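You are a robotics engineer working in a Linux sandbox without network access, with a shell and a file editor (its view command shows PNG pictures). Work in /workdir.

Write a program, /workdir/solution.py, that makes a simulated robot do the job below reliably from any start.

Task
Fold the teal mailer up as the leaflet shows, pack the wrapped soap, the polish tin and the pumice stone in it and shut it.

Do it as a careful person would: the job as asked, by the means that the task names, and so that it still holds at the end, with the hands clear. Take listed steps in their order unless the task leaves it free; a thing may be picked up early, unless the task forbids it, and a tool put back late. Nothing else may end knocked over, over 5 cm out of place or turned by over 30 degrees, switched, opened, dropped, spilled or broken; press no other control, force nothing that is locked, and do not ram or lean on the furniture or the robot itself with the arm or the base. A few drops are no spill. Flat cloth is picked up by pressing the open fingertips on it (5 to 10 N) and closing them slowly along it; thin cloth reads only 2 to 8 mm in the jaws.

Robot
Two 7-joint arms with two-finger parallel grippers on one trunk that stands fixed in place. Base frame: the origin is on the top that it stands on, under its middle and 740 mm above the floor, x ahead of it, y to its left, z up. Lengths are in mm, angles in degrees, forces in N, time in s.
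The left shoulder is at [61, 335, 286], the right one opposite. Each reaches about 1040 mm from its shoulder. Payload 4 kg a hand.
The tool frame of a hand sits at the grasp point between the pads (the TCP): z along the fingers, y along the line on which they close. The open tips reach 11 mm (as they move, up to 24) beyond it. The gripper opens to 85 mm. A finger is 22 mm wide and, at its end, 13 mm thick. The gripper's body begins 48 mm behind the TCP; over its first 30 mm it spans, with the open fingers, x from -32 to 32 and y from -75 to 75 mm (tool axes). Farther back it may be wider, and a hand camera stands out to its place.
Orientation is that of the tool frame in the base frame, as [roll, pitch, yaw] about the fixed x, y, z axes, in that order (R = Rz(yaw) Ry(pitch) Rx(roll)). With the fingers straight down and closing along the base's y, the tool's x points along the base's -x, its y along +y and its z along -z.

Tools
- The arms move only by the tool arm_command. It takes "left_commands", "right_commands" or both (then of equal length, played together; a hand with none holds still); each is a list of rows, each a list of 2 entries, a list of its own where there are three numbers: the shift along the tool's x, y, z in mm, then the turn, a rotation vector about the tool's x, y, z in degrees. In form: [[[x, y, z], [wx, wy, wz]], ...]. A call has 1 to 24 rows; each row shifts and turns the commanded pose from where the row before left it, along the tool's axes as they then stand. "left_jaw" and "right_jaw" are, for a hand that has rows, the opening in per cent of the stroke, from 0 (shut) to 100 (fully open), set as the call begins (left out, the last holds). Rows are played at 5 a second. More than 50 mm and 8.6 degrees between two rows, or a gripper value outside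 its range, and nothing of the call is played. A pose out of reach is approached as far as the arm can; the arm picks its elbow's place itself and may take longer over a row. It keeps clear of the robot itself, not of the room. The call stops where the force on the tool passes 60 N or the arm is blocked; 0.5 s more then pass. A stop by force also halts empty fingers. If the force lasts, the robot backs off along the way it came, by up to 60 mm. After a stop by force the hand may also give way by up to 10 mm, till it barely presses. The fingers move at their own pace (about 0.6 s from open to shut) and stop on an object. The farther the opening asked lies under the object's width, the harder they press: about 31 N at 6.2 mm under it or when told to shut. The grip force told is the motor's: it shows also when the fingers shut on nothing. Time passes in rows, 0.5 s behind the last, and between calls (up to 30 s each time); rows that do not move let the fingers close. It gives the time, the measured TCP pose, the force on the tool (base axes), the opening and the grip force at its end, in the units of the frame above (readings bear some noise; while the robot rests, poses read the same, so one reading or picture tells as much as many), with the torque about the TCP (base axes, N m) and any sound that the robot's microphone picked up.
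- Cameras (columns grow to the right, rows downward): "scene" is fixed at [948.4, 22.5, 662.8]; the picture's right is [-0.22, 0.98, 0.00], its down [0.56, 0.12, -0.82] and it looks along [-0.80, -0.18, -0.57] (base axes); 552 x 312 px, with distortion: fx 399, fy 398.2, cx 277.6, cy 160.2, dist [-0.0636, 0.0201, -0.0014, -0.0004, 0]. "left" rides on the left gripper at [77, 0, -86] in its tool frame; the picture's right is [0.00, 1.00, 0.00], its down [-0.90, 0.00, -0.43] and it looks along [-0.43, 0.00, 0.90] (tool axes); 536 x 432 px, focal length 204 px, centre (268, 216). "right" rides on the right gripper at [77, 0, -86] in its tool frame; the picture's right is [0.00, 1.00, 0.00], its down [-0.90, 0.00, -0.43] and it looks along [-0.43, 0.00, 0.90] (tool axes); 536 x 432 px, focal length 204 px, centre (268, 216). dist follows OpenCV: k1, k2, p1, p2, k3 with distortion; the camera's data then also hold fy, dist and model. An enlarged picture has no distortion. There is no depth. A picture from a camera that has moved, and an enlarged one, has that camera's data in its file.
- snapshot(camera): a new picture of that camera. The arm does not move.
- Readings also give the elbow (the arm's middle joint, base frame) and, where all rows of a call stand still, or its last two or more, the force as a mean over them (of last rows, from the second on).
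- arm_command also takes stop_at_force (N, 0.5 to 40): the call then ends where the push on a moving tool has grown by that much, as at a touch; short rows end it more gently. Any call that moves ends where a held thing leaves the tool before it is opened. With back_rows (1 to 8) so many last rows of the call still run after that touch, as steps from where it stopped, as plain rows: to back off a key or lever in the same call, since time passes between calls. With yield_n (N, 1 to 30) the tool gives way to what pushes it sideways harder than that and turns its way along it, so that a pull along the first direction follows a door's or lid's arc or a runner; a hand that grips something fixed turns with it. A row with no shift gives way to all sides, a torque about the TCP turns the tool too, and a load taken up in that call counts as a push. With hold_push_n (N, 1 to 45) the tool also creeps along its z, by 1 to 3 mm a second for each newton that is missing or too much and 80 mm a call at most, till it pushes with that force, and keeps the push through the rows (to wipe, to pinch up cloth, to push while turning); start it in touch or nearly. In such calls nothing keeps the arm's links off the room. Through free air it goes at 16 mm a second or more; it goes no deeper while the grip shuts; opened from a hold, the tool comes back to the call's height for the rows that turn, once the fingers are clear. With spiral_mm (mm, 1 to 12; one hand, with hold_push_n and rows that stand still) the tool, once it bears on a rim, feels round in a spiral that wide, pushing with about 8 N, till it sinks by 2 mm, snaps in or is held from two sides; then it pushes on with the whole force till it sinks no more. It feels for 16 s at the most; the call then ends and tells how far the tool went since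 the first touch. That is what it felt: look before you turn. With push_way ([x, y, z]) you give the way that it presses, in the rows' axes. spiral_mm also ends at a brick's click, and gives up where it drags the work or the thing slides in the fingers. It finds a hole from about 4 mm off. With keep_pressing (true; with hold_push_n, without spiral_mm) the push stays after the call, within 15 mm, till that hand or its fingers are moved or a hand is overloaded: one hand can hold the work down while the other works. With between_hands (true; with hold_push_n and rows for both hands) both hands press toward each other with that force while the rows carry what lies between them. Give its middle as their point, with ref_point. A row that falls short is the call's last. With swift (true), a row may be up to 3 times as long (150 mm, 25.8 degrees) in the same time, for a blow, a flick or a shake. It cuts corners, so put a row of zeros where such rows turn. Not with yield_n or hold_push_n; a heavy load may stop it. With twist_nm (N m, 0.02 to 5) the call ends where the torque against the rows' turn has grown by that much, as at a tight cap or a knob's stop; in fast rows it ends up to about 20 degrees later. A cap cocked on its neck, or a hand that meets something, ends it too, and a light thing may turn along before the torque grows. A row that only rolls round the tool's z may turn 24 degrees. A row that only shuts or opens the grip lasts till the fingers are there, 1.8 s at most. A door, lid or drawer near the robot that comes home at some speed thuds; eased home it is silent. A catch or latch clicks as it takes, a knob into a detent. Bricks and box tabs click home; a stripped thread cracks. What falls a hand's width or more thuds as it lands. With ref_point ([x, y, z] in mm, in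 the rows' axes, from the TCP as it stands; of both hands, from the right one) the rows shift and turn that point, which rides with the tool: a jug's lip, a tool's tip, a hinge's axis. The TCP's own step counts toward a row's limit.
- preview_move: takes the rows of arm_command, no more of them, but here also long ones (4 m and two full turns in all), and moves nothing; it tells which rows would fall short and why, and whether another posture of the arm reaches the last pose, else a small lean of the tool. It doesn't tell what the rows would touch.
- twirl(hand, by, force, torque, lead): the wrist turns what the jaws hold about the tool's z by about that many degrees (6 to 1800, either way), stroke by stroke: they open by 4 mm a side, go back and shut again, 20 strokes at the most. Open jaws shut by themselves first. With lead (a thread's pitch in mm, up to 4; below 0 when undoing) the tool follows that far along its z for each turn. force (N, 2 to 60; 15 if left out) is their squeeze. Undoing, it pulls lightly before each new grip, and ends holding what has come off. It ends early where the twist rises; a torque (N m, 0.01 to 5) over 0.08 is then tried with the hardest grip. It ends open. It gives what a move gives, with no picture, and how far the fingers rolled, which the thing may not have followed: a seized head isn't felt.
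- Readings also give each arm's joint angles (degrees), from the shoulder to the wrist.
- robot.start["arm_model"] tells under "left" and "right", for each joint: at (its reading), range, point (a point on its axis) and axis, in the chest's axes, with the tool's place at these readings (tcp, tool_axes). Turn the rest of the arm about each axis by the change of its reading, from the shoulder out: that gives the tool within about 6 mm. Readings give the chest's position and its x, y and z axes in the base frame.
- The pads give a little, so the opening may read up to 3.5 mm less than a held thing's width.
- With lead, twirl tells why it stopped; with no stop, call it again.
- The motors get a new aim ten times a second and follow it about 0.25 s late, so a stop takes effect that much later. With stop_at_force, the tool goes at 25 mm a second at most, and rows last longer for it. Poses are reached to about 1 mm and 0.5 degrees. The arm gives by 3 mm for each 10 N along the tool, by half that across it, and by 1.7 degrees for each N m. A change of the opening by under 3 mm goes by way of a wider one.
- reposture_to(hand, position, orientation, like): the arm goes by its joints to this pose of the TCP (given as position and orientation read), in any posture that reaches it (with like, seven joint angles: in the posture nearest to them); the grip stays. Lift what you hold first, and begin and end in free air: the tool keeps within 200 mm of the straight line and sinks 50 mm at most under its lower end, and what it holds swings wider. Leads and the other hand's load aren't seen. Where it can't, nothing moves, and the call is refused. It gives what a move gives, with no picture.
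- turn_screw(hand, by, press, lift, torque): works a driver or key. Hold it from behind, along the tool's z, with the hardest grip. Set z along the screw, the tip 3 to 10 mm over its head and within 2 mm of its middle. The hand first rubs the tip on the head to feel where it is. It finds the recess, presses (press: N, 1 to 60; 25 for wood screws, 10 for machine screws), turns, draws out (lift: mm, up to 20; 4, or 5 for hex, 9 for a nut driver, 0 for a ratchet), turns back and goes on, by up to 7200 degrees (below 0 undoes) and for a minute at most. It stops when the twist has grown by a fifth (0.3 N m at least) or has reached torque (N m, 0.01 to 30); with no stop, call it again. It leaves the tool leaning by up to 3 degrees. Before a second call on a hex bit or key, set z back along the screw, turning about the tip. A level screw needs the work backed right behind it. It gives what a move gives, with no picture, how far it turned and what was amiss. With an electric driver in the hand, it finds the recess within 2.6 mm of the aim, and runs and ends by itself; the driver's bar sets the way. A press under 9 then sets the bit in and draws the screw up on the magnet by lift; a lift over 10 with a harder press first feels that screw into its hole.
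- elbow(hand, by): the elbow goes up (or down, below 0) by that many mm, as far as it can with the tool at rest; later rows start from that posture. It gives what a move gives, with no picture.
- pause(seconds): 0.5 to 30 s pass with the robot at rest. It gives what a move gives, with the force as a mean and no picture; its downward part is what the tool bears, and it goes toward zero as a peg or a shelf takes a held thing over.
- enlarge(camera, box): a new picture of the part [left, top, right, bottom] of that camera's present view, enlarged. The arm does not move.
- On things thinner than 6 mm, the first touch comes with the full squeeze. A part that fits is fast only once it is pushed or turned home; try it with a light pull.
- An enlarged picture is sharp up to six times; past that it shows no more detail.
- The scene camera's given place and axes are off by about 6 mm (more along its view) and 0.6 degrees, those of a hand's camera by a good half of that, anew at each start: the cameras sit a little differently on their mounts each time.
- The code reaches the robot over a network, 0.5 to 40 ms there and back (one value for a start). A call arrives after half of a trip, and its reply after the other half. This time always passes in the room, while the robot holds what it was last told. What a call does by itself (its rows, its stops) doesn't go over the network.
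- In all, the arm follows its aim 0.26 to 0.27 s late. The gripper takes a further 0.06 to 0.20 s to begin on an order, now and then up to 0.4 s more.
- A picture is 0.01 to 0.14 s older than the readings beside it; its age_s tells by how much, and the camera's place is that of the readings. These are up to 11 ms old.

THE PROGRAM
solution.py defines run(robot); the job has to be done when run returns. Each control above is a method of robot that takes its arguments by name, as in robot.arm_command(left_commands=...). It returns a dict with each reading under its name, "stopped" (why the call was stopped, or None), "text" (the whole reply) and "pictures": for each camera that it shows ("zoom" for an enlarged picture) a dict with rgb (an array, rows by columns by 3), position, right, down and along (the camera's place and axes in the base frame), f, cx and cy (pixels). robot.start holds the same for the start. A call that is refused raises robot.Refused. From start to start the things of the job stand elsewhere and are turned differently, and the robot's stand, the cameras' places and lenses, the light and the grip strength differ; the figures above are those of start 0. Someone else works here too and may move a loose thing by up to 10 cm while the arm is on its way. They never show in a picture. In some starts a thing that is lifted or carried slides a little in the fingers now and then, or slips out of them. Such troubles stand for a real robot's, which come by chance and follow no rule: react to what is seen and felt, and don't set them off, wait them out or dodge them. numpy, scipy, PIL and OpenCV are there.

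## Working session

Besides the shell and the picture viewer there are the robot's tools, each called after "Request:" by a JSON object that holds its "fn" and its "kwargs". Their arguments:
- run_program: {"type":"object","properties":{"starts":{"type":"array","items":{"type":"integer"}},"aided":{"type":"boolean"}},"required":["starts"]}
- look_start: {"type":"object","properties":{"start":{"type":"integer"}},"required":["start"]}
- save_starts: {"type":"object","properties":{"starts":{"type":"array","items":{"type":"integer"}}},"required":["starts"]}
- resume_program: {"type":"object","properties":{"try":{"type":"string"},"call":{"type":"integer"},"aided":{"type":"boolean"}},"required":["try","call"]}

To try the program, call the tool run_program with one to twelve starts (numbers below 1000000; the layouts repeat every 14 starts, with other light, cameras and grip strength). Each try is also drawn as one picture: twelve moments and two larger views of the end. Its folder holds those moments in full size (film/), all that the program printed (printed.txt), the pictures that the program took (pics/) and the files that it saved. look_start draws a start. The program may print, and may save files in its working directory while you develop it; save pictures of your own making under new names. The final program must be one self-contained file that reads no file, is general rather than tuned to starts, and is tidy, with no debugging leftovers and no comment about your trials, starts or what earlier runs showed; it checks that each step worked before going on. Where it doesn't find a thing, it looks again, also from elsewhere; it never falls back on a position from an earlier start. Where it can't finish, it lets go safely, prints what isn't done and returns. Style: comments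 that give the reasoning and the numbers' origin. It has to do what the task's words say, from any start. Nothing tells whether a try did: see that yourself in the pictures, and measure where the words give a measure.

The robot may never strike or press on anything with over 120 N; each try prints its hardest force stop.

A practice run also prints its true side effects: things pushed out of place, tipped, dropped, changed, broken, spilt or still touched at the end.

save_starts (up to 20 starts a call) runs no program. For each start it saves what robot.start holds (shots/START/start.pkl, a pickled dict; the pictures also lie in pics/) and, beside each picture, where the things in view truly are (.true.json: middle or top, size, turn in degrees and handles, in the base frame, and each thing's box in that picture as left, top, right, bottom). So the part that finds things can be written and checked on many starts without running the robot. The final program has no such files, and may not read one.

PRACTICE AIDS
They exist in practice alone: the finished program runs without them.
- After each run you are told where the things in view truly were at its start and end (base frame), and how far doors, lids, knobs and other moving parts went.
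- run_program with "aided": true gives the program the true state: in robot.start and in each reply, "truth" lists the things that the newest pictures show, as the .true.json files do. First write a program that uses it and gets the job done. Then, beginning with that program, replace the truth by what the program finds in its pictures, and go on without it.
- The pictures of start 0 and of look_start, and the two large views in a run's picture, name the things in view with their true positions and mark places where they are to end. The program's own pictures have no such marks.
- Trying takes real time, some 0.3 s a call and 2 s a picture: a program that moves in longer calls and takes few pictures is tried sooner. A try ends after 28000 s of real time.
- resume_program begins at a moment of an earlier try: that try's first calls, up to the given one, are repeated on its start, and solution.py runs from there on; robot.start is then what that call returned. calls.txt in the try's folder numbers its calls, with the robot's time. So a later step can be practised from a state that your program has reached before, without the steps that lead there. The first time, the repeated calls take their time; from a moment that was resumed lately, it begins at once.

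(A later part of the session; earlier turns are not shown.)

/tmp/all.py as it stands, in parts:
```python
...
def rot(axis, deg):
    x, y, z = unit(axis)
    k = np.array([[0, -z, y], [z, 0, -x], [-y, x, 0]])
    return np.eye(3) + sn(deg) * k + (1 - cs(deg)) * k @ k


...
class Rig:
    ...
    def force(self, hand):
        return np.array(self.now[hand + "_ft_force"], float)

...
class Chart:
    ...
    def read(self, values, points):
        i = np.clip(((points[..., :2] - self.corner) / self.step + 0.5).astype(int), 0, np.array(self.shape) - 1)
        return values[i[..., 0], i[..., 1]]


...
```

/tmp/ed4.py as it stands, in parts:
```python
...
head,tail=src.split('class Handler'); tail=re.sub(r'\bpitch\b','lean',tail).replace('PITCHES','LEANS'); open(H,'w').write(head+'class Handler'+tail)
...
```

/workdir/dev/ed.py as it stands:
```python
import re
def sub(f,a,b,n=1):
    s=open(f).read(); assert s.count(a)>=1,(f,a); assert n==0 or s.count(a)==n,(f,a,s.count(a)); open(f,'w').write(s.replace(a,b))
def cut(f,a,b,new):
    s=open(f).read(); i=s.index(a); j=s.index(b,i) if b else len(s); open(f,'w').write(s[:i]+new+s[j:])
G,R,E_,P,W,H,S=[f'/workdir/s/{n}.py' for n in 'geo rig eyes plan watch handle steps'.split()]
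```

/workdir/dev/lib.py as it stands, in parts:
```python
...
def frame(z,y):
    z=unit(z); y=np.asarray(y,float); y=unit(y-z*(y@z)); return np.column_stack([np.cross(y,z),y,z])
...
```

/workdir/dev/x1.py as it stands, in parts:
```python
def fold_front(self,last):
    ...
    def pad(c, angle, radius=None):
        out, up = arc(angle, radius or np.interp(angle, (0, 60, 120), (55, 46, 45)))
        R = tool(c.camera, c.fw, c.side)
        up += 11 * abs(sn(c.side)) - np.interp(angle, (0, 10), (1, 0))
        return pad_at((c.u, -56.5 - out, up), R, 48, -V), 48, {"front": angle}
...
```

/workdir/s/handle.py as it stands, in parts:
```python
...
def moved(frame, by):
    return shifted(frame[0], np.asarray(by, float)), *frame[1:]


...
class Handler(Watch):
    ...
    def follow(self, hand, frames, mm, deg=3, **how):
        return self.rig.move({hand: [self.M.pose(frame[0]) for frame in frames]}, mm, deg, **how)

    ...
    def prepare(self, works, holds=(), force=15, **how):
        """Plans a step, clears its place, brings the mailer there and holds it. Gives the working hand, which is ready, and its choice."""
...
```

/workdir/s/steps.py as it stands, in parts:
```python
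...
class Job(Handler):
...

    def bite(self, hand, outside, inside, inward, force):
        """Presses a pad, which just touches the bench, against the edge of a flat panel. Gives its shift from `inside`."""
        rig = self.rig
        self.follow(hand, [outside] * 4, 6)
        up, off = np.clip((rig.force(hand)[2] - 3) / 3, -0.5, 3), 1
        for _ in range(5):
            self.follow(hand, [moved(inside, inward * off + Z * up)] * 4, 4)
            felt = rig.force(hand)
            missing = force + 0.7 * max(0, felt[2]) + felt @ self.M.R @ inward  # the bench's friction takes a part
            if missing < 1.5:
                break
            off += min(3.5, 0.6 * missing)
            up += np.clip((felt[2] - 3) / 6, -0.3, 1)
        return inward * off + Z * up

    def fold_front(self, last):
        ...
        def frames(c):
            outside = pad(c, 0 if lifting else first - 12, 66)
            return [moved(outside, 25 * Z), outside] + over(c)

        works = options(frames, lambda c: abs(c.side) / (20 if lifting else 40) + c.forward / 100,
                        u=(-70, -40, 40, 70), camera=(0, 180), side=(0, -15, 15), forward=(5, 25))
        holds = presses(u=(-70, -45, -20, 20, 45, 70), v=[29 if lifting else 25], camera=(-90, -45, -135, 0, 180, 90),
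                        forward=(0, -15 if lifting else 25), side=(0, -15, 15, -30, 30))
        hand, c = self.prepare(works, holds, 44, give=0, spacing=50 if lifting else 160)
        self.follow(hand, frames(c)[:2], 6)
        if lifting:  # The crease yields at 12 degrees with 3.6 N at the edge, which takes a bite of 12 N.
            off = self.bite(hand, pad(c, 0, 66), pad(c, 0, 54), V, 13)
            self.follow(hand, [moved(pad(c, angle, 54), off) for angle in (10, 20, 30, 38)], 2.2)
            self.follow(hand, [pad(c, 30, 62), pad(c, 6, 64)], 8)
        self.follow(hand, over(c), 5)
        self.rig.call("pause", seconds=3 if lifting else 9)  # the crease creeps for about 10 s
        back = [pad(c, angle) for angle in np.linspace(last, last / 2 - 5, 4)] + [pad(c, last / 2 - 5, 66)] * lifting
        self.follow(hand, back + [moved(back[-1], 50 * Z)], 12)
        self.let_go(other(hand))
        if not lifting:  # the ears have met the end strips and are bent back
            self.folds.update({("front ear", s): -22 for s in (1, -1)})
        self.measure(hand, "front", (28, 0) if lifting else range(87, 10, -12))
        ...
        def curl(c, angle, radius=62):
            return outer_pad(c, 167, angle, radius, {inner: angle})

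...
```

```bash
cd /workdir && cat dev/x1.py; cat dev/tail.py; cat dev/dbg.py | head -60; sed -n 248,256p s/steps.py; ls runs | tail -8; cat runs/073*/printed.txt | tail -40
```

```text
def fold_front(self,last):
    rig=self.rig
    def pad(c, angle, radius=None):
        out, up = arc(angle, radius or np.interp(angle, (0, 60, 120), (55, 46, 45)))
        R = tool(c.camera, c.fw, c.side)
        up += 11 * abs(sn(c.side)) - np.interp(angle, (0, 10), (1, 0))
        return pad_at((c.u, -56.5 - out, up), R, 48, -V), 48, {"front": angle}
    def frames(c):
        outside = pad(c, 0, 66)
        return [moved(outside, 25 * Z), outside] + [pad(c, a) for a in (8,15,30,45,60)]
    works = options(frames, lambda c: abs(c.side) / 20, u=(-70, -40, 40, 70), camera=(0, 180), side=(0, -15, 15), fw=(5,))
    holds = presses(u=(-70, -45, -20, 20, 45, 70), v=[29], camera=(-90, -45, -135, 0, 180, 90), forward=(0, -15), side=(0, -15, 15, -30, 30))
    for F,HF,fw in ((5,44,6),(8,44,6),(13,44,6)):
        hand, c = self.prepare(works, holds, HF, give=0, spacing=50); c.fw=fw
        log('#### bite',F,HF,fw)
        self.follow(hand, frames(c)[:2], 6)
        off = self.bite(hand, pad(c, 0, 66), pad(c, 0, 54), V, F)
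        off = off + V*max(0,(F+rig.force(hand)@self.M.R@V))*.9
        self.follow(hand, [moved(pad(c, 0, 54), off)]*3, 2.2)
        for a in range(3,40 if F>10 else 18,3):
            self.follow(hand, [moved(pad(c, a, 54), off)], 2.2); self.snap(hand)
            if a>8 and rig.force(hand)@self.M.R@V>-2.5: break
        self.follow(hand, [pad(c, 12, 64), moved(pad(c, 6, 66),25*Z)], 8); self.look(hand)
    self.let_go(*HANDS); raise SystemExit
Job.fold_front=fold_front
_r2=run
def run(robot):
    try: _r2(robot)
    except SystemExit: pass

import time, sys, traceback, os
RESUME=globals().get('RESUME'); STOP=globals().get('STOP',99); N0=globals().get('N0')
LOG=open('log.txt','w',buffering=1)
def log(*a): print(*a,file=LOG)
def short(c): return c and ' '.join(f'{k[:3]}={v}' for k,v in vars(c).items() if k not in('force','thickness'))
KEY={'front':'fw','back':'bw','lid':'l','tuck':'tf'}
for s_,c_ in((1,'r'),(-1,'l')):
    for n_,k_ in(('front ear','fe'),('back ear','be'),('outer','ow'),('top','wt'),('inner','iw'),('wing','lw')): KEY[n_,s_]=c_+k_
class Tap:
    def __init__(s,robot): s.r=robot; s.n=0; s.start=robot.start; s.Refused=robot.Refused; s.T={}; s.A={}; s.job=None; s.t=0; s.pics=0; s.take(robot.start)
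    def take(s,r):
        ch=[]
        for t in r.get('truth') or []:
            s.T[t['name']]=t
            if t['name'].startswith('teal mailer ') and 'now' in t:
                k=''.join(w[0] for w in t['name'][12:].split())
                if abs(s.A.get(k,0)-t['now'])>1.5: ch.append(f"{k}={t['now']:.0f}"); s.A[k]=t['now']
        return ' '.join(ch)
    def tm(s):
        t=s.T.get('teal mailer'); M=s.job.M
        return f"dM={M.inv([*t['centre'][:2],0])[:2].round().astype(int).tolist()},{t['yaw']-M.yaw:.1f}"+(f",tilt{t['tilt']}" if t['tilt'] else '') if t and M else ''
    def __getattr__(s,name):
        f=getattr(s.r,name)
        def call(**k):
            s.n+=1
            try: r=f(**k)
            except s.Refused as e: log(s.n,name,'REFUSED',e); raise
            ch=s.take(r); s.t=r.get('time',s.t)
            fr=[x for x in traceback.extract_stack()[:-1] if x.name not in('call','move','follow','shift','jaws','<lambda>','<listcomp>','<genexpr>')][-1]
            if name in('arm_command','pause'):
                M=s.job.M or Frame(0,0,0); out=[]
                for h in HANDS:
                    if h+'_commands' in k or name=='pause':
                        R=Rotation.from_euler('xyz',r[h+'_orientation'],degrees=True).as_matrix(); w=r[h+'_width']
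                        out.append(f"{h[0].upper()}{M.inv(r[h+'_position']+R[:,2]*tip_z(np.clip(w,0,85))).round().astype(int).tolist()} F{(np.array(r[h+'_ft_force'])@M.R).round().astype(int).tolist()} w{w:.1f}".replace(', ',','))
                    elif size(np.array(r[h+'_ft_force']))>4: out.append(f"({h[0]}F{(np.array(r[h+'_ft_force'])@M.R).round().astype(int).tolist()})".replace(', ',','))
                for h in HANDS:
                    if h+'_commands' in k and not r['stopped'] and fr.name!='bear' and getattr(s,'want',{}).get(h) is not None and len(k[h+'_commands'])<24 and size(s.want[h]-r[h+'_position'])>9: out.append(f"OFF{((r[h+'_position']-s.want[h])@M.R).round().astype(int).tolist()}M{r[h+'_moment']} "+'|'.join(l[:120] for l in r['text'].split('\n') if not l.startswith(('left_','right_','time','chest'))))
                heard=r['text'].split('heard')[1].split('\n')[0] if 'heard' in r['text'] else ''
                log(s.n,f"{s.t:.0f}s {fr.name}",*out,s.tm(),ch,heard,('STOP '+r['stopped']) if r['stopped'] else '','REACH' if 'out of reach' in r['text'] else '')
            elif name=='reposture_to' or name=='elbow' and abs(r[k['hand']+'_joint angles'][2])>12: log(s.n,name,k['hand'],np.round(r[k['hand']+'_joint angles']).astype(int).tolist(),r['stopped'] or '')
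            elif name=='preview_move':
                if 'fall short' in r['text']: log(s.n,'preview',r['text'][:260].replace('\n',' '))
            elif name in('snapshot','enlarge'):
                s.pics+=1; s.job.raw.append((s.n,k['camera'],list(r['pictures'].values())[0],dict(s.job.rig.now,pictures=None,truth=None),r.get('truth')))
            return r
        return call
_mv=Rig.move
def move(s,paths,*a,**k):
    s.robot.want={h:p[-1][0] for h,p in paths.items()}; return _mv(s,paths,*a,**k)
Rig.move=move
_Job=Job
class Job(_Job):
    def __init__(s,rig):
        s.raw=[]; s.k=0; rig.robot.job=s; s.tap=rig.robot; super().__init__(rig)
    def choose(s,*a,**k):
        t=time.process_time(); p=super().choose(*a,**k)
        log(f'   plan {p.cost:.2f} at {p.place.row[0]} {"stay" if p.place is s.M else ""} {p.hand} [{short(p.work.choice)}] hold [{p.hold and short(p.hold.choice)}] {time.process_time()-t:.1f}s'); return p
    def look(s,*h,fn=None,**k):
        n=len(s.raw); before=(s.M.row[0],dict(s.folds),set(s.locked)); t=time.process_time()
        try: return fn() if fn else super().look(*h,**k)
        finally:
            A={''.join(w[0] for w in n[12:].split()):t['now'] for n,t in s.tap.T.items() if n.startswith('teal mailer ') and 'now' in t}
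            log(f'   look#{s.tap.n} {s.M.row[0]} {s.tap.tm()} share {getattr(s,"share",0):.2f}',*[f"{KEY.get(n,n)}={a:.0f}/{A.get(KEY.get(n),np.nan):.0f}" for n,a in s.folds.items() if n not in s.locked],f'{time.process_time()-t:.1f}s')
            raw=[(a,b,dict(c,rgb=cv2.imencode('.png',np.array(c['rgb']))[1]),d,e) for a,b,c,d,e in s.raw[n:]]
            pickle.dump(dict(before=before,k=k,raw=raw,T=s.tap.T,mounts=s.mounts,tints=s.tints,after=(s.M.row[0],s.folds)),open(f'look{s.tap.n:04d}.pkl','wb')); del s.raw[:]
    def note(s,name,frame):
        super().note(name,frame); t=s.tap.T.get(name)
        if frame and t and traceback.extract_stack()[-2].name in('spot','survey'): log('   see',name,frame.row[0],'true',t['centre'],t['yaw'])
    def save(s):
        d={k:v for k,v in vars(s).items() if k not in('rig','views','scene','raw','tap','M','things','beside','bare','near','k','load','attempted','tried','res')}
        d['packed']={k:f.row[0] for k,f in s.packed.items()}
        pickle.dump((s.tap.n,d,s.M.row[0],{k:f and f.row[0] for k,f in s.things.items()},s.rig.aim,s.tap.T,s.tap.A),open(f'state{s.k:02d}.pkl','wb'))
        if not os.path.exists('world.pkl'): pickle.dump((s.beside.astype(np.float16),s.bare,s.near),open('world.pkl','wb'))
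    def restore(s,d,k):
        s.tap.n,v,M,things,aim,s.tap.T,s.tap.A=pickle.load(open(f'/workdir/{d}/state{k:02d}.pkl','rb')); vars(s).update(v); s.M=Frame(*M); s.rig.aim=aim; pk=fixp(s.packed); s.packed={}
        b,s.bare,s.near=pickle.load(open(f'/workdir/{d}/world.pkl','rb')); s.beside=np.float32(b)
        for n,r in things.items(): s.note(n,None if r is None else Frame(*r))
        s.scene.mount=s.mounts['scene']; s.packed=pk
    def complete(s,stage):
        s.g=getattr(s,'g',0)+1
        if RESUME and not getattr(s,'res',0):
            if s.g<pickle.load(open(f'/workdir/{RESUME[0]}/state{RESUME[1]:02d}.pkl','rb'))[1]['g']: return True
            s.restore(*RESUME); s.k=RESUME[1]-1; s.res=1
        if s.g>STOP: return False
        return super().complete(stage)
    def attempt(s,step):
        s.k+=1
        if s.bare is not None: s.save()
        log(f'=== {s.k} {step.name} call {s.tap.n} t {s.tap.t:.0f} cpu {time.process_time():.0f}'); return super().attempt(step)
    def reassess(s):
        s.look(fn=super().reassess)
    def slid(s,*a):
        r=super().slid(*a); t=s.tap.T[a[0]]; log('   slid',r.round(1),'true',(np.array(t['centre'])-s.rig.pose(s.rig.loaded)[0]).round(),t.get('tilt')); return r
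    def inspect(s,*a):
        super().inspect(*a); log('   lies',s.packed.get(a[0]) and s.packed[a[0]].row[0]); t=s.tap.T.get('teal mailer'); M=Frame(*t['centre'][:2],t['yaw'])
        log('   packed',*[(n[-5:],M.inv([*s.tap.T[n]['centre'][:2],0])[:2].round().tolist(),s.tap.T[n]['centre'][2:],round(s.tap.T[n]['yaw']-M.yaw)) for n in s.packed])
    def recover(s,*a):
        log('FAILED',sys.exc_info()[1]); return super().recover(*a)
_run=run
def run(robot):
    if RESUME:
        s=pickle.load(open(f'/workdir/{RESUME[0]}/start.pkl','rb'))
        for k in('arm_model','chest axes','chest position','pictures'): robot.start[k]=s[k]
    pickle.dump(robot.start,open('start.pkl','wb'))
    tap=Tap(robot)
    try: _run(tap)
    finally: print('calls',tap.n,'pics',tap.pics,'t',round(tap.t),'cpu',round(time.process_time()))

import pickle
np.set_printoptions(precision=1, suppress=True, linewidth=200)
def st0(n): return pickle.load(open(f'/workdir/shots/{n}/start.pkl','rb'))
def truth(r,name):
    for t in r.get('truth') or []:
        if t['name']==name: return t
def true_frame(r):
    t=truth(r,'teal mailer'); return t and Frame(*t['centre'][:2],t['yaw'])
def ab(r,*keys):
    a={''.join(w[0] for w in t['name'][12:].split()):t['now'] for t in r.get('truth') or [] if t['name'].startswith('teal mailer ') and 'now' in t}
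    t=truth(r,'teal mailer')
    return (f"M={t['centre']},{t['yaw']},{t['tilt']} " if t else '')+' '.join(f"{k}={a.get(k)}" for k in keys)
def patch(robot,n):
    s=st0(n)
    for k in('arm_model','chest axes','chest position','pictures'):
        if not robot.start.get(k): robot.start[k]=s[k]
def zoom(robot,P,mm,cam='scene'):
    p=robot.start['pictures'][cam]; d=np.array(P)-p['position']; z=d@p['along']; x=p['cx']+p['f']*(d@p['right'])/z; y=p['cy']+p['f']*(d@p['down'])/z
    w=mm*p['f']/z; H,W=p['rgb'].shape[:2]; h=w*H/W
    return robot.enlarge(camera=cam,box=[int(max(0,x-w)),int(max(0,y-h)),int(min(W,x+w)),int(min(H,y+h))])

def fixp(p):
    return {k:Frame(*r) for k,r in p.items()} if isinstance(p,dict) else {k:Frame({'w':53,'t':-51,'e':2}['w' if 'soap' in k else 't' if 'tin' in k else 'e'],5,90) for k in p}
                self.follow(hand, [moved(curl(c, angle), off) for angle in (10, 20, 30, 40, 50)], 4)
                self.follow(hand, [curl(c, 40, 72), curl(c, 6, 72)], 12)
            self.follow(hand, [curl(c, 6, 56), curl(c, 17, 53), curl(c, 30, 51)], 5)
            self.follow(hand, lifting(c)[3:], 7)
            self.follow(hand, [lift(c, 55), lift(c, 35), lift(c, 18)], 15)
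            self.follow(hand, [moved(lift(c, 18), 45 * Z), rolling(c)[0]], 25, 8)
            measure((39, 12, 12), (20, 12, 12), (3, 12, 12), (0, 0, 0))
            if self.folds[outer] < 22:
                raise Failed("the end strip stayed down")
070_start3
070_start32
070_start36
071_start14
071_start16
071_start21
072_start16
073_start16
calls 141 pics 31 t 111 cpu 10
```

```bash
cd /workdir && sed -n 244,248p s/steps.py; grep -v "snapshot" runs/072_start16/log.txt | cut -c1-150 | sed -n 1,75p
```

```text
        if flat:
            self.follow(hand, lifting(c)[:2], 6)
            if self.folds.get(inner, 0) + self.folds.get(top, 0) < 12:
                off = self.bite(hand, curl(c, 0, 75), curl(c, 0), -s * U, 9)
                self.follow(hand, [moved(curl(c, angle), off) for angle in (10, 20, 30, 40, 50)], 4)
=== 2 lift the front wall call 53 t 0 cpu 1
   plan 1.93 at [ 203.3 -388.5   98.6] stay left [u=-40 cam=180 sid=15 fw=5] hold [u=-45 v=29 cam=-90 for=-15 sid=-30] 2.9s
56 43s travel R[-45,26,56] F[1,0,0] w0.0 dM=[1, 0],-0.6    
57 44s settle R[-45,31,53] F[0,-1,-1] w0.0 dM=[1, 0],-0.6    
   look#59 [ 203.6 -389.6   98.5] dM=[2, 0],-0.5 share 0.94 0.2s
60 46s take R[-44,32,23] F[0,0,0] w0.0 dM=[2, 0],-0.5    
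61 47s take R[-44,32,9] F[-1,1,5] w0.0 dM=[2, 0],-0.5    
62 47s bear R[-44,32,7] F[0,1,22] w0.0 dM=[2, 0],-0.5    
63 48s bear R[-44,32,6] F[-3,0,39] w0.0 dM=[2, 0],-0.5    
64 49s bear R[-44,32,6] F[-4,4,47] w0.0 dM=[2, 0],-0.5    
67 52s travel L[-39,-99,28] F[0,0,-1] w48.2 (rF[-4,4,47]) dM=[2, 0],-0.5    
   look#69 [ 203.5 -389.5   98.5] dM=[2, 0],-0.5 share 0.91 0.1s
#### bite 13 44 5
70 55s fold_front L[-40,-99,6] F[-1,0,2] w48.2 (rF[-3,4,46]) dM=[2, 0],-0.5    
71 56s bite L[-40,-99,6] F[-1,0,3] w48.2 (rF[-4,4,46]) dM=[2, 0],-0.5    
72 58s bite L[-39,-92,6] F[0,-4,3] w49.4 (rF[-4,3,46]) dM=[2, 0],-0.5    
73 59s bite L[-40,-92,5] F[-2,-8,2] w50.0 (rF[-4,4,46]) OFF[0, -9, 1]M[-0.01, -0.26, -0.04] left joints allow a turn about the tool's z of: [170.0, -2
74 61s bite L[-40,-91,5] F[-3,-10,2] w51.0 (rF[-3,4,46]) OFF[0, -12, 1]M[0.0, -0.27, -0.11] left joints allow a turn about the tool's z of: [170.0, -2
75 62s bite L[-39,-91,5] F[-3,-13,3] w51.2 (rF[-4,3,47]) OFF[1, -14, 1]M[0.01, -0.34, -0.13] left joints allow a turn about the tool's z of: [170.0, -
76 64s bite L[-39,-90,5] F[-2,-14,3] w51.2 (rF[-5,4,46]) OFF[1, -15, 1]M[0.04, -0.38, -0.11] left joints allow a turn about the tool's z of: [170.0, -
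77 65s fold_front L[-39,-90,5] F[-1,-15,3] w51.5 (rF[-3,4,48]) OFF[1, -16, 1]M[0.02, -0.39, -0.14] left joints allow a turn about the tool's z of: [17
78 66s fold_front L[-38,-90,5] F[-2,-14,0] w50.9 (rF[-4,3,46]) OFF[2, -16, -2]M[-0.04, -0.28, -0.11] left joints allow a turn about the tool's z of: [
80 67s fold_front L[-37,-90,8] F[-1,-15,0] w50.9 (rF[-4,5,46]) OFF[2, -15, -2]M[-0.01, -0.32, -0.1] left joints allow a turn about the tool's z of: [1
82 68s fold_front L[-37,-90,11] F[-1,-14,0] w50.9 (rF[-3,4,46]) OFF[2, -16, -3]M[0.01, -0.3, -0.09] left joints allow a turn about the tool's z of: [1
84 69s fold_front L[-37,-89,14] F[-1,-13,-1] w50.9 (rF[-4,4,47]) OFF[3, -15, -2]M[0.04, -0.28, -0.09] left joints allow a turn about the tool's z of: 
86 70s fold_front L[-37,-89,16] F[-1,-13,-1] w50.9 (rF[-5,4,46]) OFF[3, -16, -3]M[0.07, -0.31, -0.1] left joints allow a turn about the tool's z of: [
88 72s fold_front L[-40,-99,35] F[0,-2,0] w48.4 (rF[-3,4,46]) dM=[3, 2],0.5 fw=0   
   look#90 [ 201.7 -389.    99.5] dM=[2, 0],-0.5 share 0.91 0.1s
   plan 1.61 at [ 201.7 -389.    99.5] stay left [u=-40 cam=180 sid=15 fw=5] hold [u=-45 v=29 cam=-90 for=-15 sid=-30] 1.6s
91 74s bear R[-44,31,6] F[-4,4,49] w0.0 dM=[2, 0],-0.5    
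92 75s bear R[-44,31,6] F[-4,5,52] w0.0 dM=[2, 0],-0.5    
95 76s travel L[-41,-99,29] F[0,0,1] w48.4 (rF[-3,4,52]) dM=[2, 0],-0.5    
   look#97 [ 201.8 -389.4   99.4] dM=[2, 0],-0.4 share 0.91 0.1s
#### bite 18 52 5
98 78s fold_front L[-40,-98,6] F[1,0,3] w48.4 (rF[-4,4,51]) dM=[2, 0],-0.4    
99 79s bite L[-40,-98,6] F[0,-1,3] w48.4 (rF[-2,5,51]) dM=[2, 0],-0.4    
100 81s bite L[-40,-92,5] F[-2,-6,1] w49.6 (rF[-2,4,52]) dM=[2, 0],-0.4    
101 82s bite L[-40,-92,5] F[-2,-9,2] w50.5 (rF[-3,5,51]) OFF[0, -9, 1]M[-0.02, -0.26, -0.06] left joints allow a turn about the tool's z of: [170.0, -
102 84s bite L[-40,-91,5] F[0,-11,2] w50.6 (rF[-4,4,52]) OFF[0, -12, 1]M[0.02, -0.32, -0.12] left joints allow a turn about the tool's z of: [170.0, -
103 85s bite L[-39,-91,5] F[-2,-13,1] w51.1 (rF[-4,4,52]) OFF[1, -15, 1]M[-0.05, -0.32, -0.12] left joints allow a turn about the tool's z of: [170.0,
104 86s bite L[-39,-90,5] F[-1,-16,2] w52.1 (rF[-4,4,52]) OFF[1, -18, 2]M[0.03, -0.39, -0.1] left joints allow a turn about the tool's z of: [170.0, -
105 88s fold_front L[-38,-89,5] F[-1,-19,2] w52.4 (rF[-2,5,51]) OFF[2, -21, 2]M[0.06, -0.45, -0.12] left joints allow a turn about the tool's z of: [1
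106 88s fold_front L[-38,-89,5] F[-2,-19,0] w52.4 (rF[-3,4,52]) OFF[2, -21, -1]M[0.09, -0.45, -0.14] left joints allow a turn about the tool's z of: [
108 89s fold_front L[-38,-89,9] F[0,-17,0] w52.4 (rF[-3,4,52]) OFF[2, -21, -1]M[0.05, -0.4, -0.11] left joints allow a turn about the tool's z of: [17
110 90s fold_front L[-38,-88,12] F[0,-18,0] w52.4 (rF[-3,4,52]) OFF[2, -20, -1]M[0.04, -0.38, -0.09] left joints allow a turn about the tool's z of: [
112 91s fold_front L[-38,-88,14] F[0,-19,-1] w52.4 (rF[-3,4,52]) OFF[2, -20, -1]M[0.05, -0.36, -0.09] left joints allow a turn about the tool's z of: 
114 92s fold_front L[-37,-87,16] F[0,-18,1] w52.4 (rF[-2,4,52]) OFF[2, -20, -2]M[0.06, -0.41, -0.09] left joints allow a turn about the tool's z of: [
116 94s fold_front L[-39,-98,36] F[-1,0,0] w48.5 (rF[-3,1,51]) dM=[3, 2],0.6 fw=0   
   look#118 [ 199.5 -388.6  100.5] dM=[2, 0],-0.5 share 0.91 0.1s
   plan 1.52 at [ 199.5 -388.6  100.5] stay left [u=-40 cam=180 sid=15 fw=5] hold [u=-45 v=29 cam=-90 for=-15 sid=-30] 1.6s
121 97s travel L[-40,-99,29] F[1,1,0] w48.5 (rF[-4,1,51]) dM=[2, 0],-0.5    
   look#123 [ 199.7 -388.8  100.4] dM=[2, 0],-0.4 share 0.90 0.1s
#### bite 23 52 5
124 99s fold_front L[-40,-98,6] F[1,0,4] w48.5 (rF[-3,2,51]) dM=[2, 0],-0.4    
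125 100s bite L[-40,-98,6] F[1,-1,3] w48.5 (rF[-3,1,51]) dM=[2, 0],-0.4    
126 102s bite L[-41,-92,6] F[-3,-5,2] w49.7 (rF[-4,1,52]) dM=[2, 0],-0.4    
127 103s bite L[-41,-92,5] F[-1,-8,2] w49.9 (rF[-4,1,52]) OFF[-1, -9, 1]M[-0.01, -0.21, -0.08] left joints allow a turn about the tool's z of: [170.0,
128 105s bite L[-41,-91,5] F[-2,-10,2] w50.9 (rF[-3,3,52]) OFF[-1, -12, 1]M[0.0, -0.28, -0.11] left joints allow a turn about the tool's z of: [180.0,
129 107s bite L[-40,-91,5] F[-1,-13,2] w51.0 (rF[-4,3,52]) OFF[-1, -15, 1]M[0.05, -0.34, -0.12] left joints allow a turn about the tool's z of: [180.0
130 108s bite L[-40,-90,5] F[-2,-16,2] w52.0 (rF[-3,2,52]) OFF[0, -18, 1]M[0.03, -0.39, -0.15] left joints allow a turn about the tool's z of: [180.0,
131 110s fold_front L[-39,-88,5] F[-1,-23,3] w53.3 (rF[-3,1,52]) OFF[1, -26, 1]M[0.09, -0.55, -0.14] left joints allow a turn about the tool's z of: [
132 111s fold_front L[-37,-87,5] F[1,-21,1] w53.3 (rF[-3,3,52]) OFF[3, -25, -2]M[0.09, -0.44, -0.11] left joints allow a turn about the tool's z of: [
134 112s fold_front L[-37,-87,7] F[4,-21,2] w52.9 (rF[-3,3,53]) OFF[3, -24, -3]M[0.14, -0.44, -0.06] left joints allow a turn about the tool's z of: [
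136 113s fold_front L[-37,-86,12] F[1,-20,1] w52.9 (rF[-3,3,52]) OFF[3, -25, -1]M[0.1, -0.46, -0.07] left joints allow a turn about the tool's z of: [
138 114s fold_front L[-37,-86,15] F[3,-20,0] w52.9 (rF[-3,3,52]) OFF[3, -24, -1]M[0.13, -0.46, -0.05] left joints allow a turn about the tool's z of: 
140 115s fold_front L[-37,-85,18] F[2,-20,1] w52.9 (rF[-3,2,51]) OFF[3, -24, -1]M[0.15, -0.48, -0.05] left joints allow a turn about the tool's z of: 
142 117s fold_front L[-40,-99,36] F[-1,0,0] w48.5 (rF[-3,2,51]) dM=[4, 5],1.6 fw=-0   
   look#144 [ 195.3 -388.3  102. ] dM=[3, 1],0.0 share 0.90 0.1s
   plan 1.44 at [ 195.3 -388.3  102. ] stay left [u=-40 cam=180 sid=15 fw=5] hold [u=-45 v=29 cam=-90 for=-15 sid=-30] 1.3s
147 119s travel L[-39,-99,29] F[0,0,1] w48.5 (rF[-2,3,52]) dM=[3, 1],0.0    
   look#149 [ 195.2 -388.4  102. ] dM=[3, 1],-0.0 share 0.91 0.1s
#### bite 18 52 3.7
150 121s fold_front L[-39,-98,5] F[1,0,4] w48.5 (rF[-3,2,52]) dM=[3, 1],-0.0    
151 123s bite L[-39,-98,5] F[1,0,4] w48.5 (rF[-3,3,52]) dM=[3, 1],-0.0    
152 124s bite L[-40,-92,5] F[-2,-5,1] w49.7 (rF[-3,3,52]) dM=[3, 1],-0.0    
```

```bash
cd /workdir && for r in runs/070_start3 runs/070_start32 runs/070_start36 runs/071_start14 runs/071_start21; do echo $r; awk '/=== .* lift the front/{f=1} /=== .* fold the front wall/{f=0} f' $r/log.txt | grep -E "plan|bite|fold_front|look#" | cut -c1-100 | grep -A14 -m1 -B1 " bite " | cut -c1-90; done
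```

```text
runs/070_start3
72 67s fold_front (lF[8,8,45]) R[-38,-99,1] F[-1,0,3] w48.2 dM=[0, 0],0.1    
73 68s bite (lF[8,8,45]) R[-38,-99,1] F[0,-1,2] w48.2 dM=[0, 0],0.1    
74 70s bite (lF[8,8,45]) R[-38,-91,0] F[0,-9,1] w49.9 dM=[-1, 0],0.1    
75 71s bite (lF[9,7,45]) R[-38,-91,1] F[-2,-12,1] w49.9 dM=[-1, 0],0.1    
76 72s fold_front (lF[2,1,3]) R[-38,-90,2] F[0,0,0] w47.3 dM=[-1, 2],-0.9   STOP stopped i
77 74s fold_front L[46,31,2] F[9,8,46] w0.0 OFF[0, 1, 18]M[0.28, 0.14, 0.02] left joints a
78 78s fold_front (lF[9,8,46]) R[-40,-74,36] F[0,1,0] w47.3 dM=[-1, 2],-0.9 fw=4   
79 80s fold_front (lF[9,7,47]) R[-39,-97,9] F[0,0,0] w47.3 dM=[-1, 2],-0.9    
80 84s fold_front (lF[9,7,47]) R[-40,-57,43] F[0,0,0] w47.3 dM=[-2, 2],-0.9    
81 87s fold_front L[45,30,2] F[8,8,47] w0.0 R[-40,-57,43] F[0,0,0] w47.3 dM=[-2, 2],-0.9  
82 90s fold_front (lF[9,8,46]) R[-40,-94,81] F[1,-1,-1] w47.3 dM=[-2, 2],-0.9    
   look#85 [265.6 -64.5  78.2] dM=[-1, 0],-0.2 share 0.92 fw=2/4 0.1s
   look#124 [264.3 -64.4  78.2] dM=[0, -1],-0.2 share 0.97 fw=4/4 3.7s
   plan 2.57 at [264.3 -64.4  78.2] stay right [u=-40 cam=180 sid=0 for=5] hold [u=20 v=29
   look#134 [265.8 -64.   78.1] dM=[-1, 1],-0.1 share 0.93 fw=4/4 0.1s
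   look#144 [265.  -65.   77.9] dM=[0, 0],0.1 share 0.88 fw=3/4 0.1s
runs/070_start32
71 70s fold_front (lF[7,2,45]) R[-39,-100,3] F[-1,1,6] w48.5 dM=[1, 1],-0.1    
72 71s bite (lF[7,2,44]) R[-38,-100,3] F[-1,1,5] w48.5 dM=[1, 1],-0.1    
73 73s bite (lF[7,3,44]) R[-38,-91,3] F[0,-6,2] w49.5 dM=[0, 1],-0.1    
74 74s bite (lF[7,2,44]) R[-39,-91,2] F[-1,-10,2] w50.4 dM=[0, 1],-0.1    
75 76s bite (lF[6,3,44]) R[-38,-90,3] F[-2,-14,-1] w51.3 OFF[2, -11, 1]M[-0.06, -0.26, -0.
76 80s fold_front (lF[6,3,44]) R[-39,-77,38] F[-2,-10,3] w50.8 dM=[0, 1],-0.1 fw=36   
77 82s fold_front (lF[6,4,44]) R[-38,-98,7] F[0,1,0] w48.2 dM=[0, 1],-0.1 fw=13   
78 85s fold_front (lF[7,4,43]) R[-38,-64,46] F[0,-8,4] w50.4 dM=[0, 2],-0.1 fw=56   
79 89s fold_front L[20,30,5] F[5,3,44] w0.0 R[-38,-63,46] F[0,-7,4] w50.0 dM=[0, 2],-0.1  
80 92s fold_front (lF[6,3,44]) R[-39,-94,80] F[0,-1,-1] w48.6 dM=[0, 2],-0.1 fw=30   
   look#83 [242.6 -52.1  87. ] dM=[1, 1],-0.0 share 0.94 fw=32/30 0.1s
runs/070_start36
60 58s fold_front L[-72,-99,3] F[1,1,4] w48.5 (rF[-2,-1,43]) dM=[1, -1],-0.4    
61 59s bite L[-72,-99,3] F[2,1,5] w48.5 (rF[-2,-1,43]) dM=[1, -1],-0.4    
62 61s bite L[-72,-92,3] F[-1,-7,1] w49.9 (rF[-1,-1,43]) dM=[1, -1],-0.4    
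63 62s bite L[-72,-92,3] F[-2,-11,-1] w50.9 (rF[-1,-1,42]) OFF[-2, -9, 1]M[0.04, -0.25, -0
64 64s bite L[-72,-92,3] F[-1,-13,1] w51.5 (rF[-2,-1,43]) OFF[-2, -10, 1]M[0.0, -0.25, -0.
65 68s fold_front L[-72,-79,38] F[0,-11,3] w50.9 (rF[-1,0,43]) OFF[-2, -9, 2]M[0.07, -0.28
66 70s fold_front L[-71,-96,9] F[0,1,0] w48.2 (rF[-1,0,43]) dM=[0, -1],-0.4 fw=13   
67 73s fold_front L[-72,-61,46] F[2,-5,3] w49.8 (rF[-2,0,42]) dM=[1, 0],-0.4 fw=61   
68 77s fold_front L[-72,-61,46] F[1,-6,2] w49.8 R[-20,29,5] F[-2,1,43] w0.4 dM=[1, 0],-0.4
69 79s fold_front L[-71,-93,82] F[0,1,-1] w48.2 (rF[-1,0,43]) dM=[1, 0],-0.4 fw=32   
   look#72 [211.3 -69.4 106.4] dM=[0, -2],-0.4 share 0.88 fw=33/32 0.1s
runs/071_start14
96 98s fold_front (lF[8,9,41]) R[69,-99,1] F[-1,0,1] w48.4 dM=[0, 1],-1.1    
97 99s bite (lF[7,10,42]) R[70,-99,1] F[0,0,0] w48.4 dM=[0, 1],-1.1    
98 102s bite (lF[7,10,41]) R[71,-92,1] F[-2,-14,0] w49.5 dM=[0, 1],-1.1    
99 106s fold_front (lF[8,9,41]) R[71,-81,40] F[-4,-9,2] w49.3 dM=[-1, 1],-1.1 fw=36   
100 108s fold_front (lF[7,9,41]) R[70,-97,9] F[0,1,-1] w48.5 dM=[-1, 1],-1.1 fw=13   
101 111s fold_front (lF[7,9,41]) R[71,-62,52] F[-1,-4,0] w49.2 dM=[-1, 1],-1.1 fw=59   
102 115s fold_front L[69,28,4] F[7,9,41] w0.0 R[71,-61,52] F[-1,-4,0] w49.2 dM=[-1, 1],-1.
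103 118s fold_front (lF[6,9,41]) R[70,-93,81] F[-1,1,0] w48.4 dM=[-1, 1],-1.1 fw=31   
   look#106 [ 174.6 -228.    48.1] dM=[-1, 1],-1.1 share 0.80 fw=31/31 0.1s
runs/071_start21
93 104s fold_front (lF[6,9,42]) R[73,-95,2] F[-1,0,0] w48.4 dM=[0, 1],-0.3    
94 105s bite (lF[7,9,40]) R[73,-95,2] F[-1,1,0] w48.4 dM=[0, 1],-0.3    
95 107s bite (lF[7,8,41]) R[74,-91,2] F[-2,-19,-1] w50.8 dM=[0, 1],-0.3    
96 111s fold_front (lF[7,8,42]) R[75,-79,42] F[-3,-12,4] w50.0 dM=[0, 1],-0.3 fw=37   
97 113s fold_front (lF[6,9,42]) R[74,-92,9] F[0,-1,1] w48.4 dM=[0, 1],-0.3 fw=10   
98 116s fold_front (lF[6,9,41]) R[75,-60,52] F[0,-4,1] w48.7 dM=[0, 1],-0.3 fw=60   
99 120s fold_front L[70,29,4] F[6,9,41] w0.0 R[75,-59,52] F[0,-5,0] w48.7 dM=[-1, 0],-0.3 
100 123s fold_front (lF[6,9,41]) R[73,-90,81] F[0,0,1] w48.2 dM=[-1, 0],-0.3 fw=32   
   look#103 [ 201.3 -198.6   46.3] dM=[0, 1],-0.3 share 0.92 fw=34/32 0.1s
```

```bash
cd /workdir && cp -r s backup/s_074 && python3 - <<'EOF'
exec(open('dev/ed.py').read())
cut(S,'    def bite(self','    def fold_front(','''    def bite(self, hand, outside, edge, inward, force):
        """Presses a pad, which just touches the bench, against the edge of a flat panel, and lifts it by friction along the frames `edge`."""
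        def pressed(frame):  # It is the wrist that gives way, by a degree for 6 mm. The hand is turned to make up for it.
            p, R = frame[0]
            return (p + inward * off + Z * up, rot(np.cross(inward, Z), off / 6) @ R), *frame[1:]

        rig = self.rig
        self.follow(hand, [outside] * 4, 6)
        up, off = np.clip((rig.force(hand)[2] - 3) / 3, -0.5, 3), 1
        for _ in range(8):
            self.follow(hand, [pressed(edge[0])] * 4, 4)
            felt = rig.force(hand)
            missing = force + 0.7 * max(0, felt[2]) + felt @ self.M.R @ inward  # the bench's friction takes a part
            if missing < 1.5:
                break
            off += min(4, 0.6 * missing)
            up += np.clip((felt[2] - 3) / 6, -0.3, 1)
        self.follow(hand, [pressed(frame) for frame in edge[1:]], 2.2)

''')
sub(S,'''        if lifting:  # The crease yields at 12 degrees with 3.6 N at the edge, which takes a bite of 12 N.
            off = self.bite(hand, pad(c, 0, 66), pad(c, 0, 54), V, 13)
            self.follow(hand, [moved(pad(c, angle, 54), off) for angle in (10, 20, 30, 38)], 2.2)
''','''        if lifting:  # The crease yields with 3.6 N at the edge, which takes a bite of 13 N. At 23 N the blank creeps away.
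            self.bite(hand, pad(c, 0, 66), [pad(c, angle, 54) for angle in (0, 10, 20, 30, 38)], V, 17 + 1.5 * len(self.tried))
''')
sub(S,'self.prepare(works, holds, 44, give=0','self.prepare(works, holds, 48 if lifting else 44, give=0')
sub(S,'''                off = self.bite(hand, curl(c, 0, 75), curl(c, 0), -s * U, 9)
                self.follow(hand, [moved(curl(c, angle), off) for angle in (10, 20, 30, 40, 50)], 4)
''','''                self.bite(hand, curl(c, 0, 75), [curl(c, angle) for angle in range(0, 51, 10)], -s * U, 10)
''')
s=open('dev/tail.py').read()
if 'lean' not in s:
    s=s.replace(''' w{w:.1f}".replace(', ',','))''',''' w{w:.1f}".replace(', ',',')+(f" lean{np.degrees(np.arcsin(R[:,2]@M.R))[:2].round(1)}" if fr.name=='bite' else ''))''')
    s=s.replace('''M{r[h+'_moment']} "+'|'.join(l[:120] for l in r['text'].split('\\n') if not l.startswith(('left_','right_','time','chest'))))''','''")''')
    open('dev/tail.py','w').write(s)
EOF
grep -n "OFF" dev/tail.py | cut -c1-400; ./b 071_start16 2 2
```

```text
39:                    if h+'_commands' in k and not r['stopped'] and fr.name!='bear' and getattr(s,'want',{}).get(h) is not None and len(k[h+'_commands'])<24 and size(s.want[h]-r[h+'_position'])>9: out.append(f"OFF{((r[h+'_position']-s.want[h])@M.R).round().astype(int).tolist()}")
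runs/071_start16 call 53
builtls: cannot access 'runs/071_start16_start*': No such file or directory
```

Request:
{"fn": "resume_program", "kwargs": {"try": "071_start16", "call": 53, "aided": true}}

```text
start 16: the program ran to its end; ended at 135 s after 71 calls; force stops 0; side effects: none; picture: runs/074_start16/film.png
truly, at the start (base frame, mm): teal mailer middle [203.0, -388.0, 2.0], turned 98.0 degrees; wrapped soap middle [284.0, -67.0, 9.0], turned 178.0 degrees; teal mailer inside top [199.0, -388.0, 3.0], turned 98.0 degrees; polish tin middle [112.0, -52.0, 9.0], turned -25.0 degrees; terminal cap middle [295.0, 95.0, 13.0], turned 90.0 degrees; ball finial middle [298.0, -738.0, 17.0], turned 90.0 degrees; tall peg middle [225.0, -738.0, 59.0], turned 90.0 degrees; heating element middle [155.0, 95.0, 68.0], turned 90.0 degrees; terminal cap middle [295.0, 150.0, 13.0], turned 90.0 degrees; clamp bar middle [232.0, 123.0, 14.0], turned 90.0 degrees; teal mailer right front ear middle [270.0, -252.0, 2.0], turned to -0.0 degrees (shut 90.0, open 0.0); teal mailer left front ear middle [306.0, -499.0, 2.0], turned to -0.0 degrees (shut 90.0, open 0.0); ball finial middle [298.0, -798.0, 17.0], turned 90.0 degrees; tall peg middle [225.0, -795.0, 59.0], turned 90.0 degrees; teal mailer right inner wall middle [174.0, -189.0, 2.0], turned to 0.0 degrees (shut 90.0, open 0.0); teal mailer left inner wall middle [232.0, -587.0, 2.0], turned to 0.0 degrees (shut 90.0, open 0.0)
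truly, at the end (base frame, mm): teal mailer middle [199.0, -387.0, 2.0], turned 100.0 degrees; wrapped soap middle [284.0, -67.0, 9.0], turned 178.0 degrees; teal mailer inside top [195.0, -388.0, 3.0], turned 100.0 degrees; polish tin middle [112.0, -52.0, 9.0], turned -25.0 degrees; pumice stone middle [38.0, -148.0, 9.0], turned -81.0 degrees; teal mailer left front ear middle [282.0, -499.0, 30.0], turned to -9.0 degrees (shut 90.0, open 0.0); heating element middle [155.0, 95.0, 68.0], turned 90.0 degrees; teal mailer front wall middle [257.0, -377.0, 32.0], turned to 85.6 degrees (shut 90.0, open 0.0); teal mailer left wall top middle [227.0, -553.0, 2.0], turned to -0.0 degrees (shut 90.0, open 0.0); teal mailer left outer wall middle [222.0, -519.0, 2.0], turned to 0.0 degrees (shut 90.0, open 0.0); clamp bar middle [232.0, 123.0, 14.0], turned 90.0 degrees; teal mailer left inner wall middle [233.0, -585.0, 2.0], turned to -0.0 degrees (shut 90.0, open 0.0); teal mailer right front ear middle [240.0, -254.0, 30.0], turned to -9.0 degrees (shut 90.0, open 0.0); heating element middle [155.0, 160.0, 68.0], turned 90.0 degrees; rod thermostat middle [70.0, 125.0, 79.0], turned 90.0 degrees; teal mailer right inner wall middle [166.0, -189.0, 2.0], turned to -0.1 degrees (shut 90.0, open 0.0)
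truly, parts that move: teal mailer right front ear turns from 90 (shut) to 0 (open) degrees: -0 at the start, -22.5 to -0 on the way, -9 at the end; teal mailer left front ear turns from 90 (shut) to 0 (open) degrees: -0 at the start, -22.5 to -0 on the way, -9 at the end; teal mailer right inner wall turns from 90 (shut) to 0 (open) degrees: 0 at the start, -0.1 to 0 on the way, -0.1 at the end; teal mailer left inner wall turns from 90 (shut) to 0 (open) degrees: 0 at the start, 0 to 0 on the way, -0 at the end; teal mailer front wall turns from 90 (shut) to 0 (open) degrees: 0 at the start, 0 to 144.6 on the way, 85.6 at the end; teal mailer back wall turns from 90 (shut) to 0 (open) degrees: -0 at the start, -0 to 0.1 on the way, 0 at the end; teal mailer right outer wall turns from 90 (shut) to 0 (open) degrees: -0 at the start, -0 to 0.5 on the way, 0.1 at the end; teal mailer left outer wall turns from 90 (shut) to 0 (open) degrees: -0 at the start, -0 to -0 on the way, 0 at the end
Not done: raise the back wall, fold the back wall, fold the first front ear, fold the first back ear, roll the first side wall, fold the second front ear, fold the second back ear, roll the second side wall, pack the wrapped soap, push the wrapped soap aside, pack the polish tin, push the polish tin aside, pack the pumice stone, fold the first wing, fold the second wing, fold the tuck flap, shut the lid
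calls 124 pics 12 t 135 cpu 7
```

```bash
cd /workdir && W=130 ./lg 074_start16 2 | head -40
```

```text
=== 2 lift the front wall call 53 t 0 cpu 1
 plan 1.98 at [ 203.3 -388.5 98.6] stay left [u=-40 cam=180 sid=15 for=5] hold [u=-45 v=29 cam=-90 for=-15 sid=-30] 2.9s
 look#59 [ 203.7 -389.6 98.5] [2,0],-0.5 share 0.94 0.1s
60 44s take R[-44,31,25] F[0,0,0] w0.0 [2,0],-0.5 
61 45s take R[-44,31,9] F[-1,0,2] w0.0 [2,0],-0.5 
62 46s bear R[-44,31,7] F[-1,4,18] w0.0 [2,0],-0.5 
63 47s bear R[-44,31,6] F[-3,1,38] w0.0 [2,0],-0.5 
64 47s bear R[-44,31,6] F[-4,4,48] w0.0 [2,0],-0.5 
 look#69 [ 203.6 -389.5 98.5] [2,0],-0.5 share 0.91 0.1s
70 52s fold_front L[-40,-99,6] F[0,0,2] w48.3 (rF[-5,3,48]) [2,0],-0.5 
71 54s bite L[-40,-100,6] F[-1,0,2] w48.3 lean[-14.8 4.7] (rF[-3,3,48]) [2,0],-0.5 
72 56s bite L[-40,-92,5] F[-2,-5,0] w49.4 lean[-14.9 4.5] (rF[-4,3,48]) [2,0],-0.5 
73 57s bite L[-40,-91,6] F[-2,-9,1] w50.3 lean[-15.3 4.6] (rF[-3,4,48]) OFF[0,-10,2] [2,0],-0.5 
74 59s bite L[-40,-91,6] F[0,-13,1] w50.9 lean[-14.9 4.9] (rF[-4,4,49]) OFF[0,-13,2] [2,0],-0.5 
75 60s bite L[-39,-90,6] F[-2,-15,2] w51.3 lean[-15.2 5.4] (rF[-4,5,48]) OFF[0,-16,3] [2,0],-0.5 
76 62s bite L[-39,-90,6] F[-1,-16,3] w52.6 lean[-15.2 5.1] (rF[-5,4,49]) OFF[1,-17,3] [2,1],-0.5 
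77 63s bite L[-39,-90,6] F[-1,-17,3] w52.6 lean[-15.3 5.3] (rF[-4,4,48]) OFF[1,-19,3] [2,1],-0.5 
78 64s bite L[-39,-90,7] F[-1,-18,3] w53.0 lean[-15.2 5.5] (rF[-5,4,49]) OFF[1,-20,3] [3,1],0.5 
79 69s bite L[-37,-76,42] F[4,-16,5] w52.6 lean[-15. 5.6] (rF[-3,4,47]) OFF[3,-17,5] [3,3],1.5 fw=36 
80 72s fold_front L[-39,-96,12] F[0,0,0] w48.1 (rF[-4,4,48]) [3,3],1.5 fw=13 
81 75s fold_front L[-40,-64,49] F[1,-6,2] w50.3 (rF[-4,4,48]) [3,3],1.5 fw=56 
82 78s fold_front L[-40,-63,49] F[0,-6,1] w50.3 R[-44,31,6] F[-3,3,49] w0.0 [3,3],1.5 
83 81s fold_front L[-40,-93,84] F[0,1,0] w49.1 (rF[-5,4,49]) [3,3],1.5 fw=30 
84 82s let_go R[-46,31,35] F[0,0,0] w0.0 [3,3],1.5 
 look#86 [ 200.5 -389.1 99.7] [2,0],0.3 share 0.92 fw=33/30 0.1s
```

```bash
cd /workdir && for r in 071_start14 071_start16 071_start21; do echo $r; grep -n -B4 -A1 " bring " runs/$r/log.txt | grep -E "bring|bear" | grep -B3 "bring" | grep "w0\.\| w-0" | cut -c1-170 | head -24; done
```

```text
071_start14
32-55 62s bear L[-1,1,2] F[4,3,15] w0.0 dM=[0, 2],-0.1    
33-56 63s bear L[-1,1,2] F[5,6,24] w0.0 dM=[0, 2],-0.1    
34-57 63s bear L[-1,1,2] F[6,7,28] w0.0 dM=[0, 2],-0.1    
35:58 66s bring L[-27,-118,3] F[1,9,21] w0.0 OFF[-4, 2, 14]M[0.17, 0.09, 0.03] left joints allow a turn about the tool's z of: [330.0, -80.0] dM=[-20, -89],-1.1    
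45-71 76s bear L[-1,0,3] F[5,6,21] w0.0 dM=[-1, 2],-0.4    
46-72 76s bear L[-1,0,2] F[6,7,26] w0.0 dM=[-1, 2],-0.4    
47-73 77s bear L[-1,0,2] F[7,8,28] w0.0 dM=[-1, 2],-0.4    
48:74 78s bring L[-1,25,3] F[0,-8,22] w0.0 OFF[-2, -10, 17]M[-0.06, -0.18, -0.05] left joints allow a turn about the tool's z of: [340.0, -80.0] dM=[-1, 20],-0.4    
110-156 202s bear L[-1,0,3] F[5,6,22] w0.0 dM=[-1, 2],-0.5    
111-157 203s bear L[-1,0,2] F[6,7,25] w0.0 dM=[-1, 2],-0.5    
112-158 203s bear L[-1,-1,3] F[6,9,28] w0.0 dM=[-2, 2],-0.5    
113:159 207s bring L[169,-12,3] F[1,1,2] w0.0 dM=[126, -12],5.5   STOP stopped in row 15 (left hand): the force on the tool passed its limit at 60 N (the readings are fro
146-215 272s bear L[-61,0,2] F[5,6,22] w0.0 dM=[-1, 2],0.2    
147-216 273s bear L[-61,0,2] F[5,8,26] w0.0 dM=[-1, 2],0.2    
148-217 273s bear L[-61,0,2] F[5,9,29] w0.0 dM=[-1, 2],0.2    
149:218 274s bring L[-76,13,3] F[4,-6,24] w0.0 OFF[1, -9, 15]M[0.07, -0.19, 0.04] left joints allow a turn about the tool's z of: [350.0, -80.0]|stops so far: 1, the hard
071_start16
168-284 312s bear R[-60,0,4] F[-2,0,18] w0.0 dM=[2, 1],-0.3    
169-285 313s bear R[-60,0,4] F[-2,0,26] w0.0 dM=[2, 1],-0.3    
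170-286 314s bear R[-60,1,4] F[-2,0,29] w0.0 dM=[2, 1],-0.3    
171:287 315s bring R[-46,-30,6] F[1,0,6] w0.0 dM=[13, -21],0.7   STOP stopped in row 5 (right hand): the force on the tool passed its limit at 60 N (the readings are from
071_start21
39-65 76s bear L[-2,0,3] F[4,6,22] w0.0 dM=[1, -1],0.3    
40-66 77s bear L[-2,0,2] F[3,9,26] w0.0 dM=[1, -1],0.3    
41-67 78s bear L[-2,0,2] F[2,9,29] w0.0 dM=[1, -1],0.3    
42:68 79s bring L[27,-38,2] F[-5,7,27] w0.0 OFF[-9, -2, 15]M[0.17, 0.08, 0.07] left joints allow a turn about the tool's z of: [340.0, -90.0] dM=[20, -29],0.3    
80-118 143s bear L[-1,-1,2] F[5,6,24] w0.0 dM=[0, -2],-0.5    
81-119 144s bear L[-1,-1,2] F[6,9,27] w0.0 dM=[0, -2],-0.5    
82-120 145s bear L[-1,-1,2] F[6,10,30] w0.0 dM=[0, -2],-0.5    
83:121 146s bring L[23,-8,2] F[-9,2,24] w0.0 OFF[-12, -5, 15]M[-0.04, 0.07, 0.0] left joints allow a turn about the tool's z of: [340.0, -100.0] dM=[17, -7],0.5    
```

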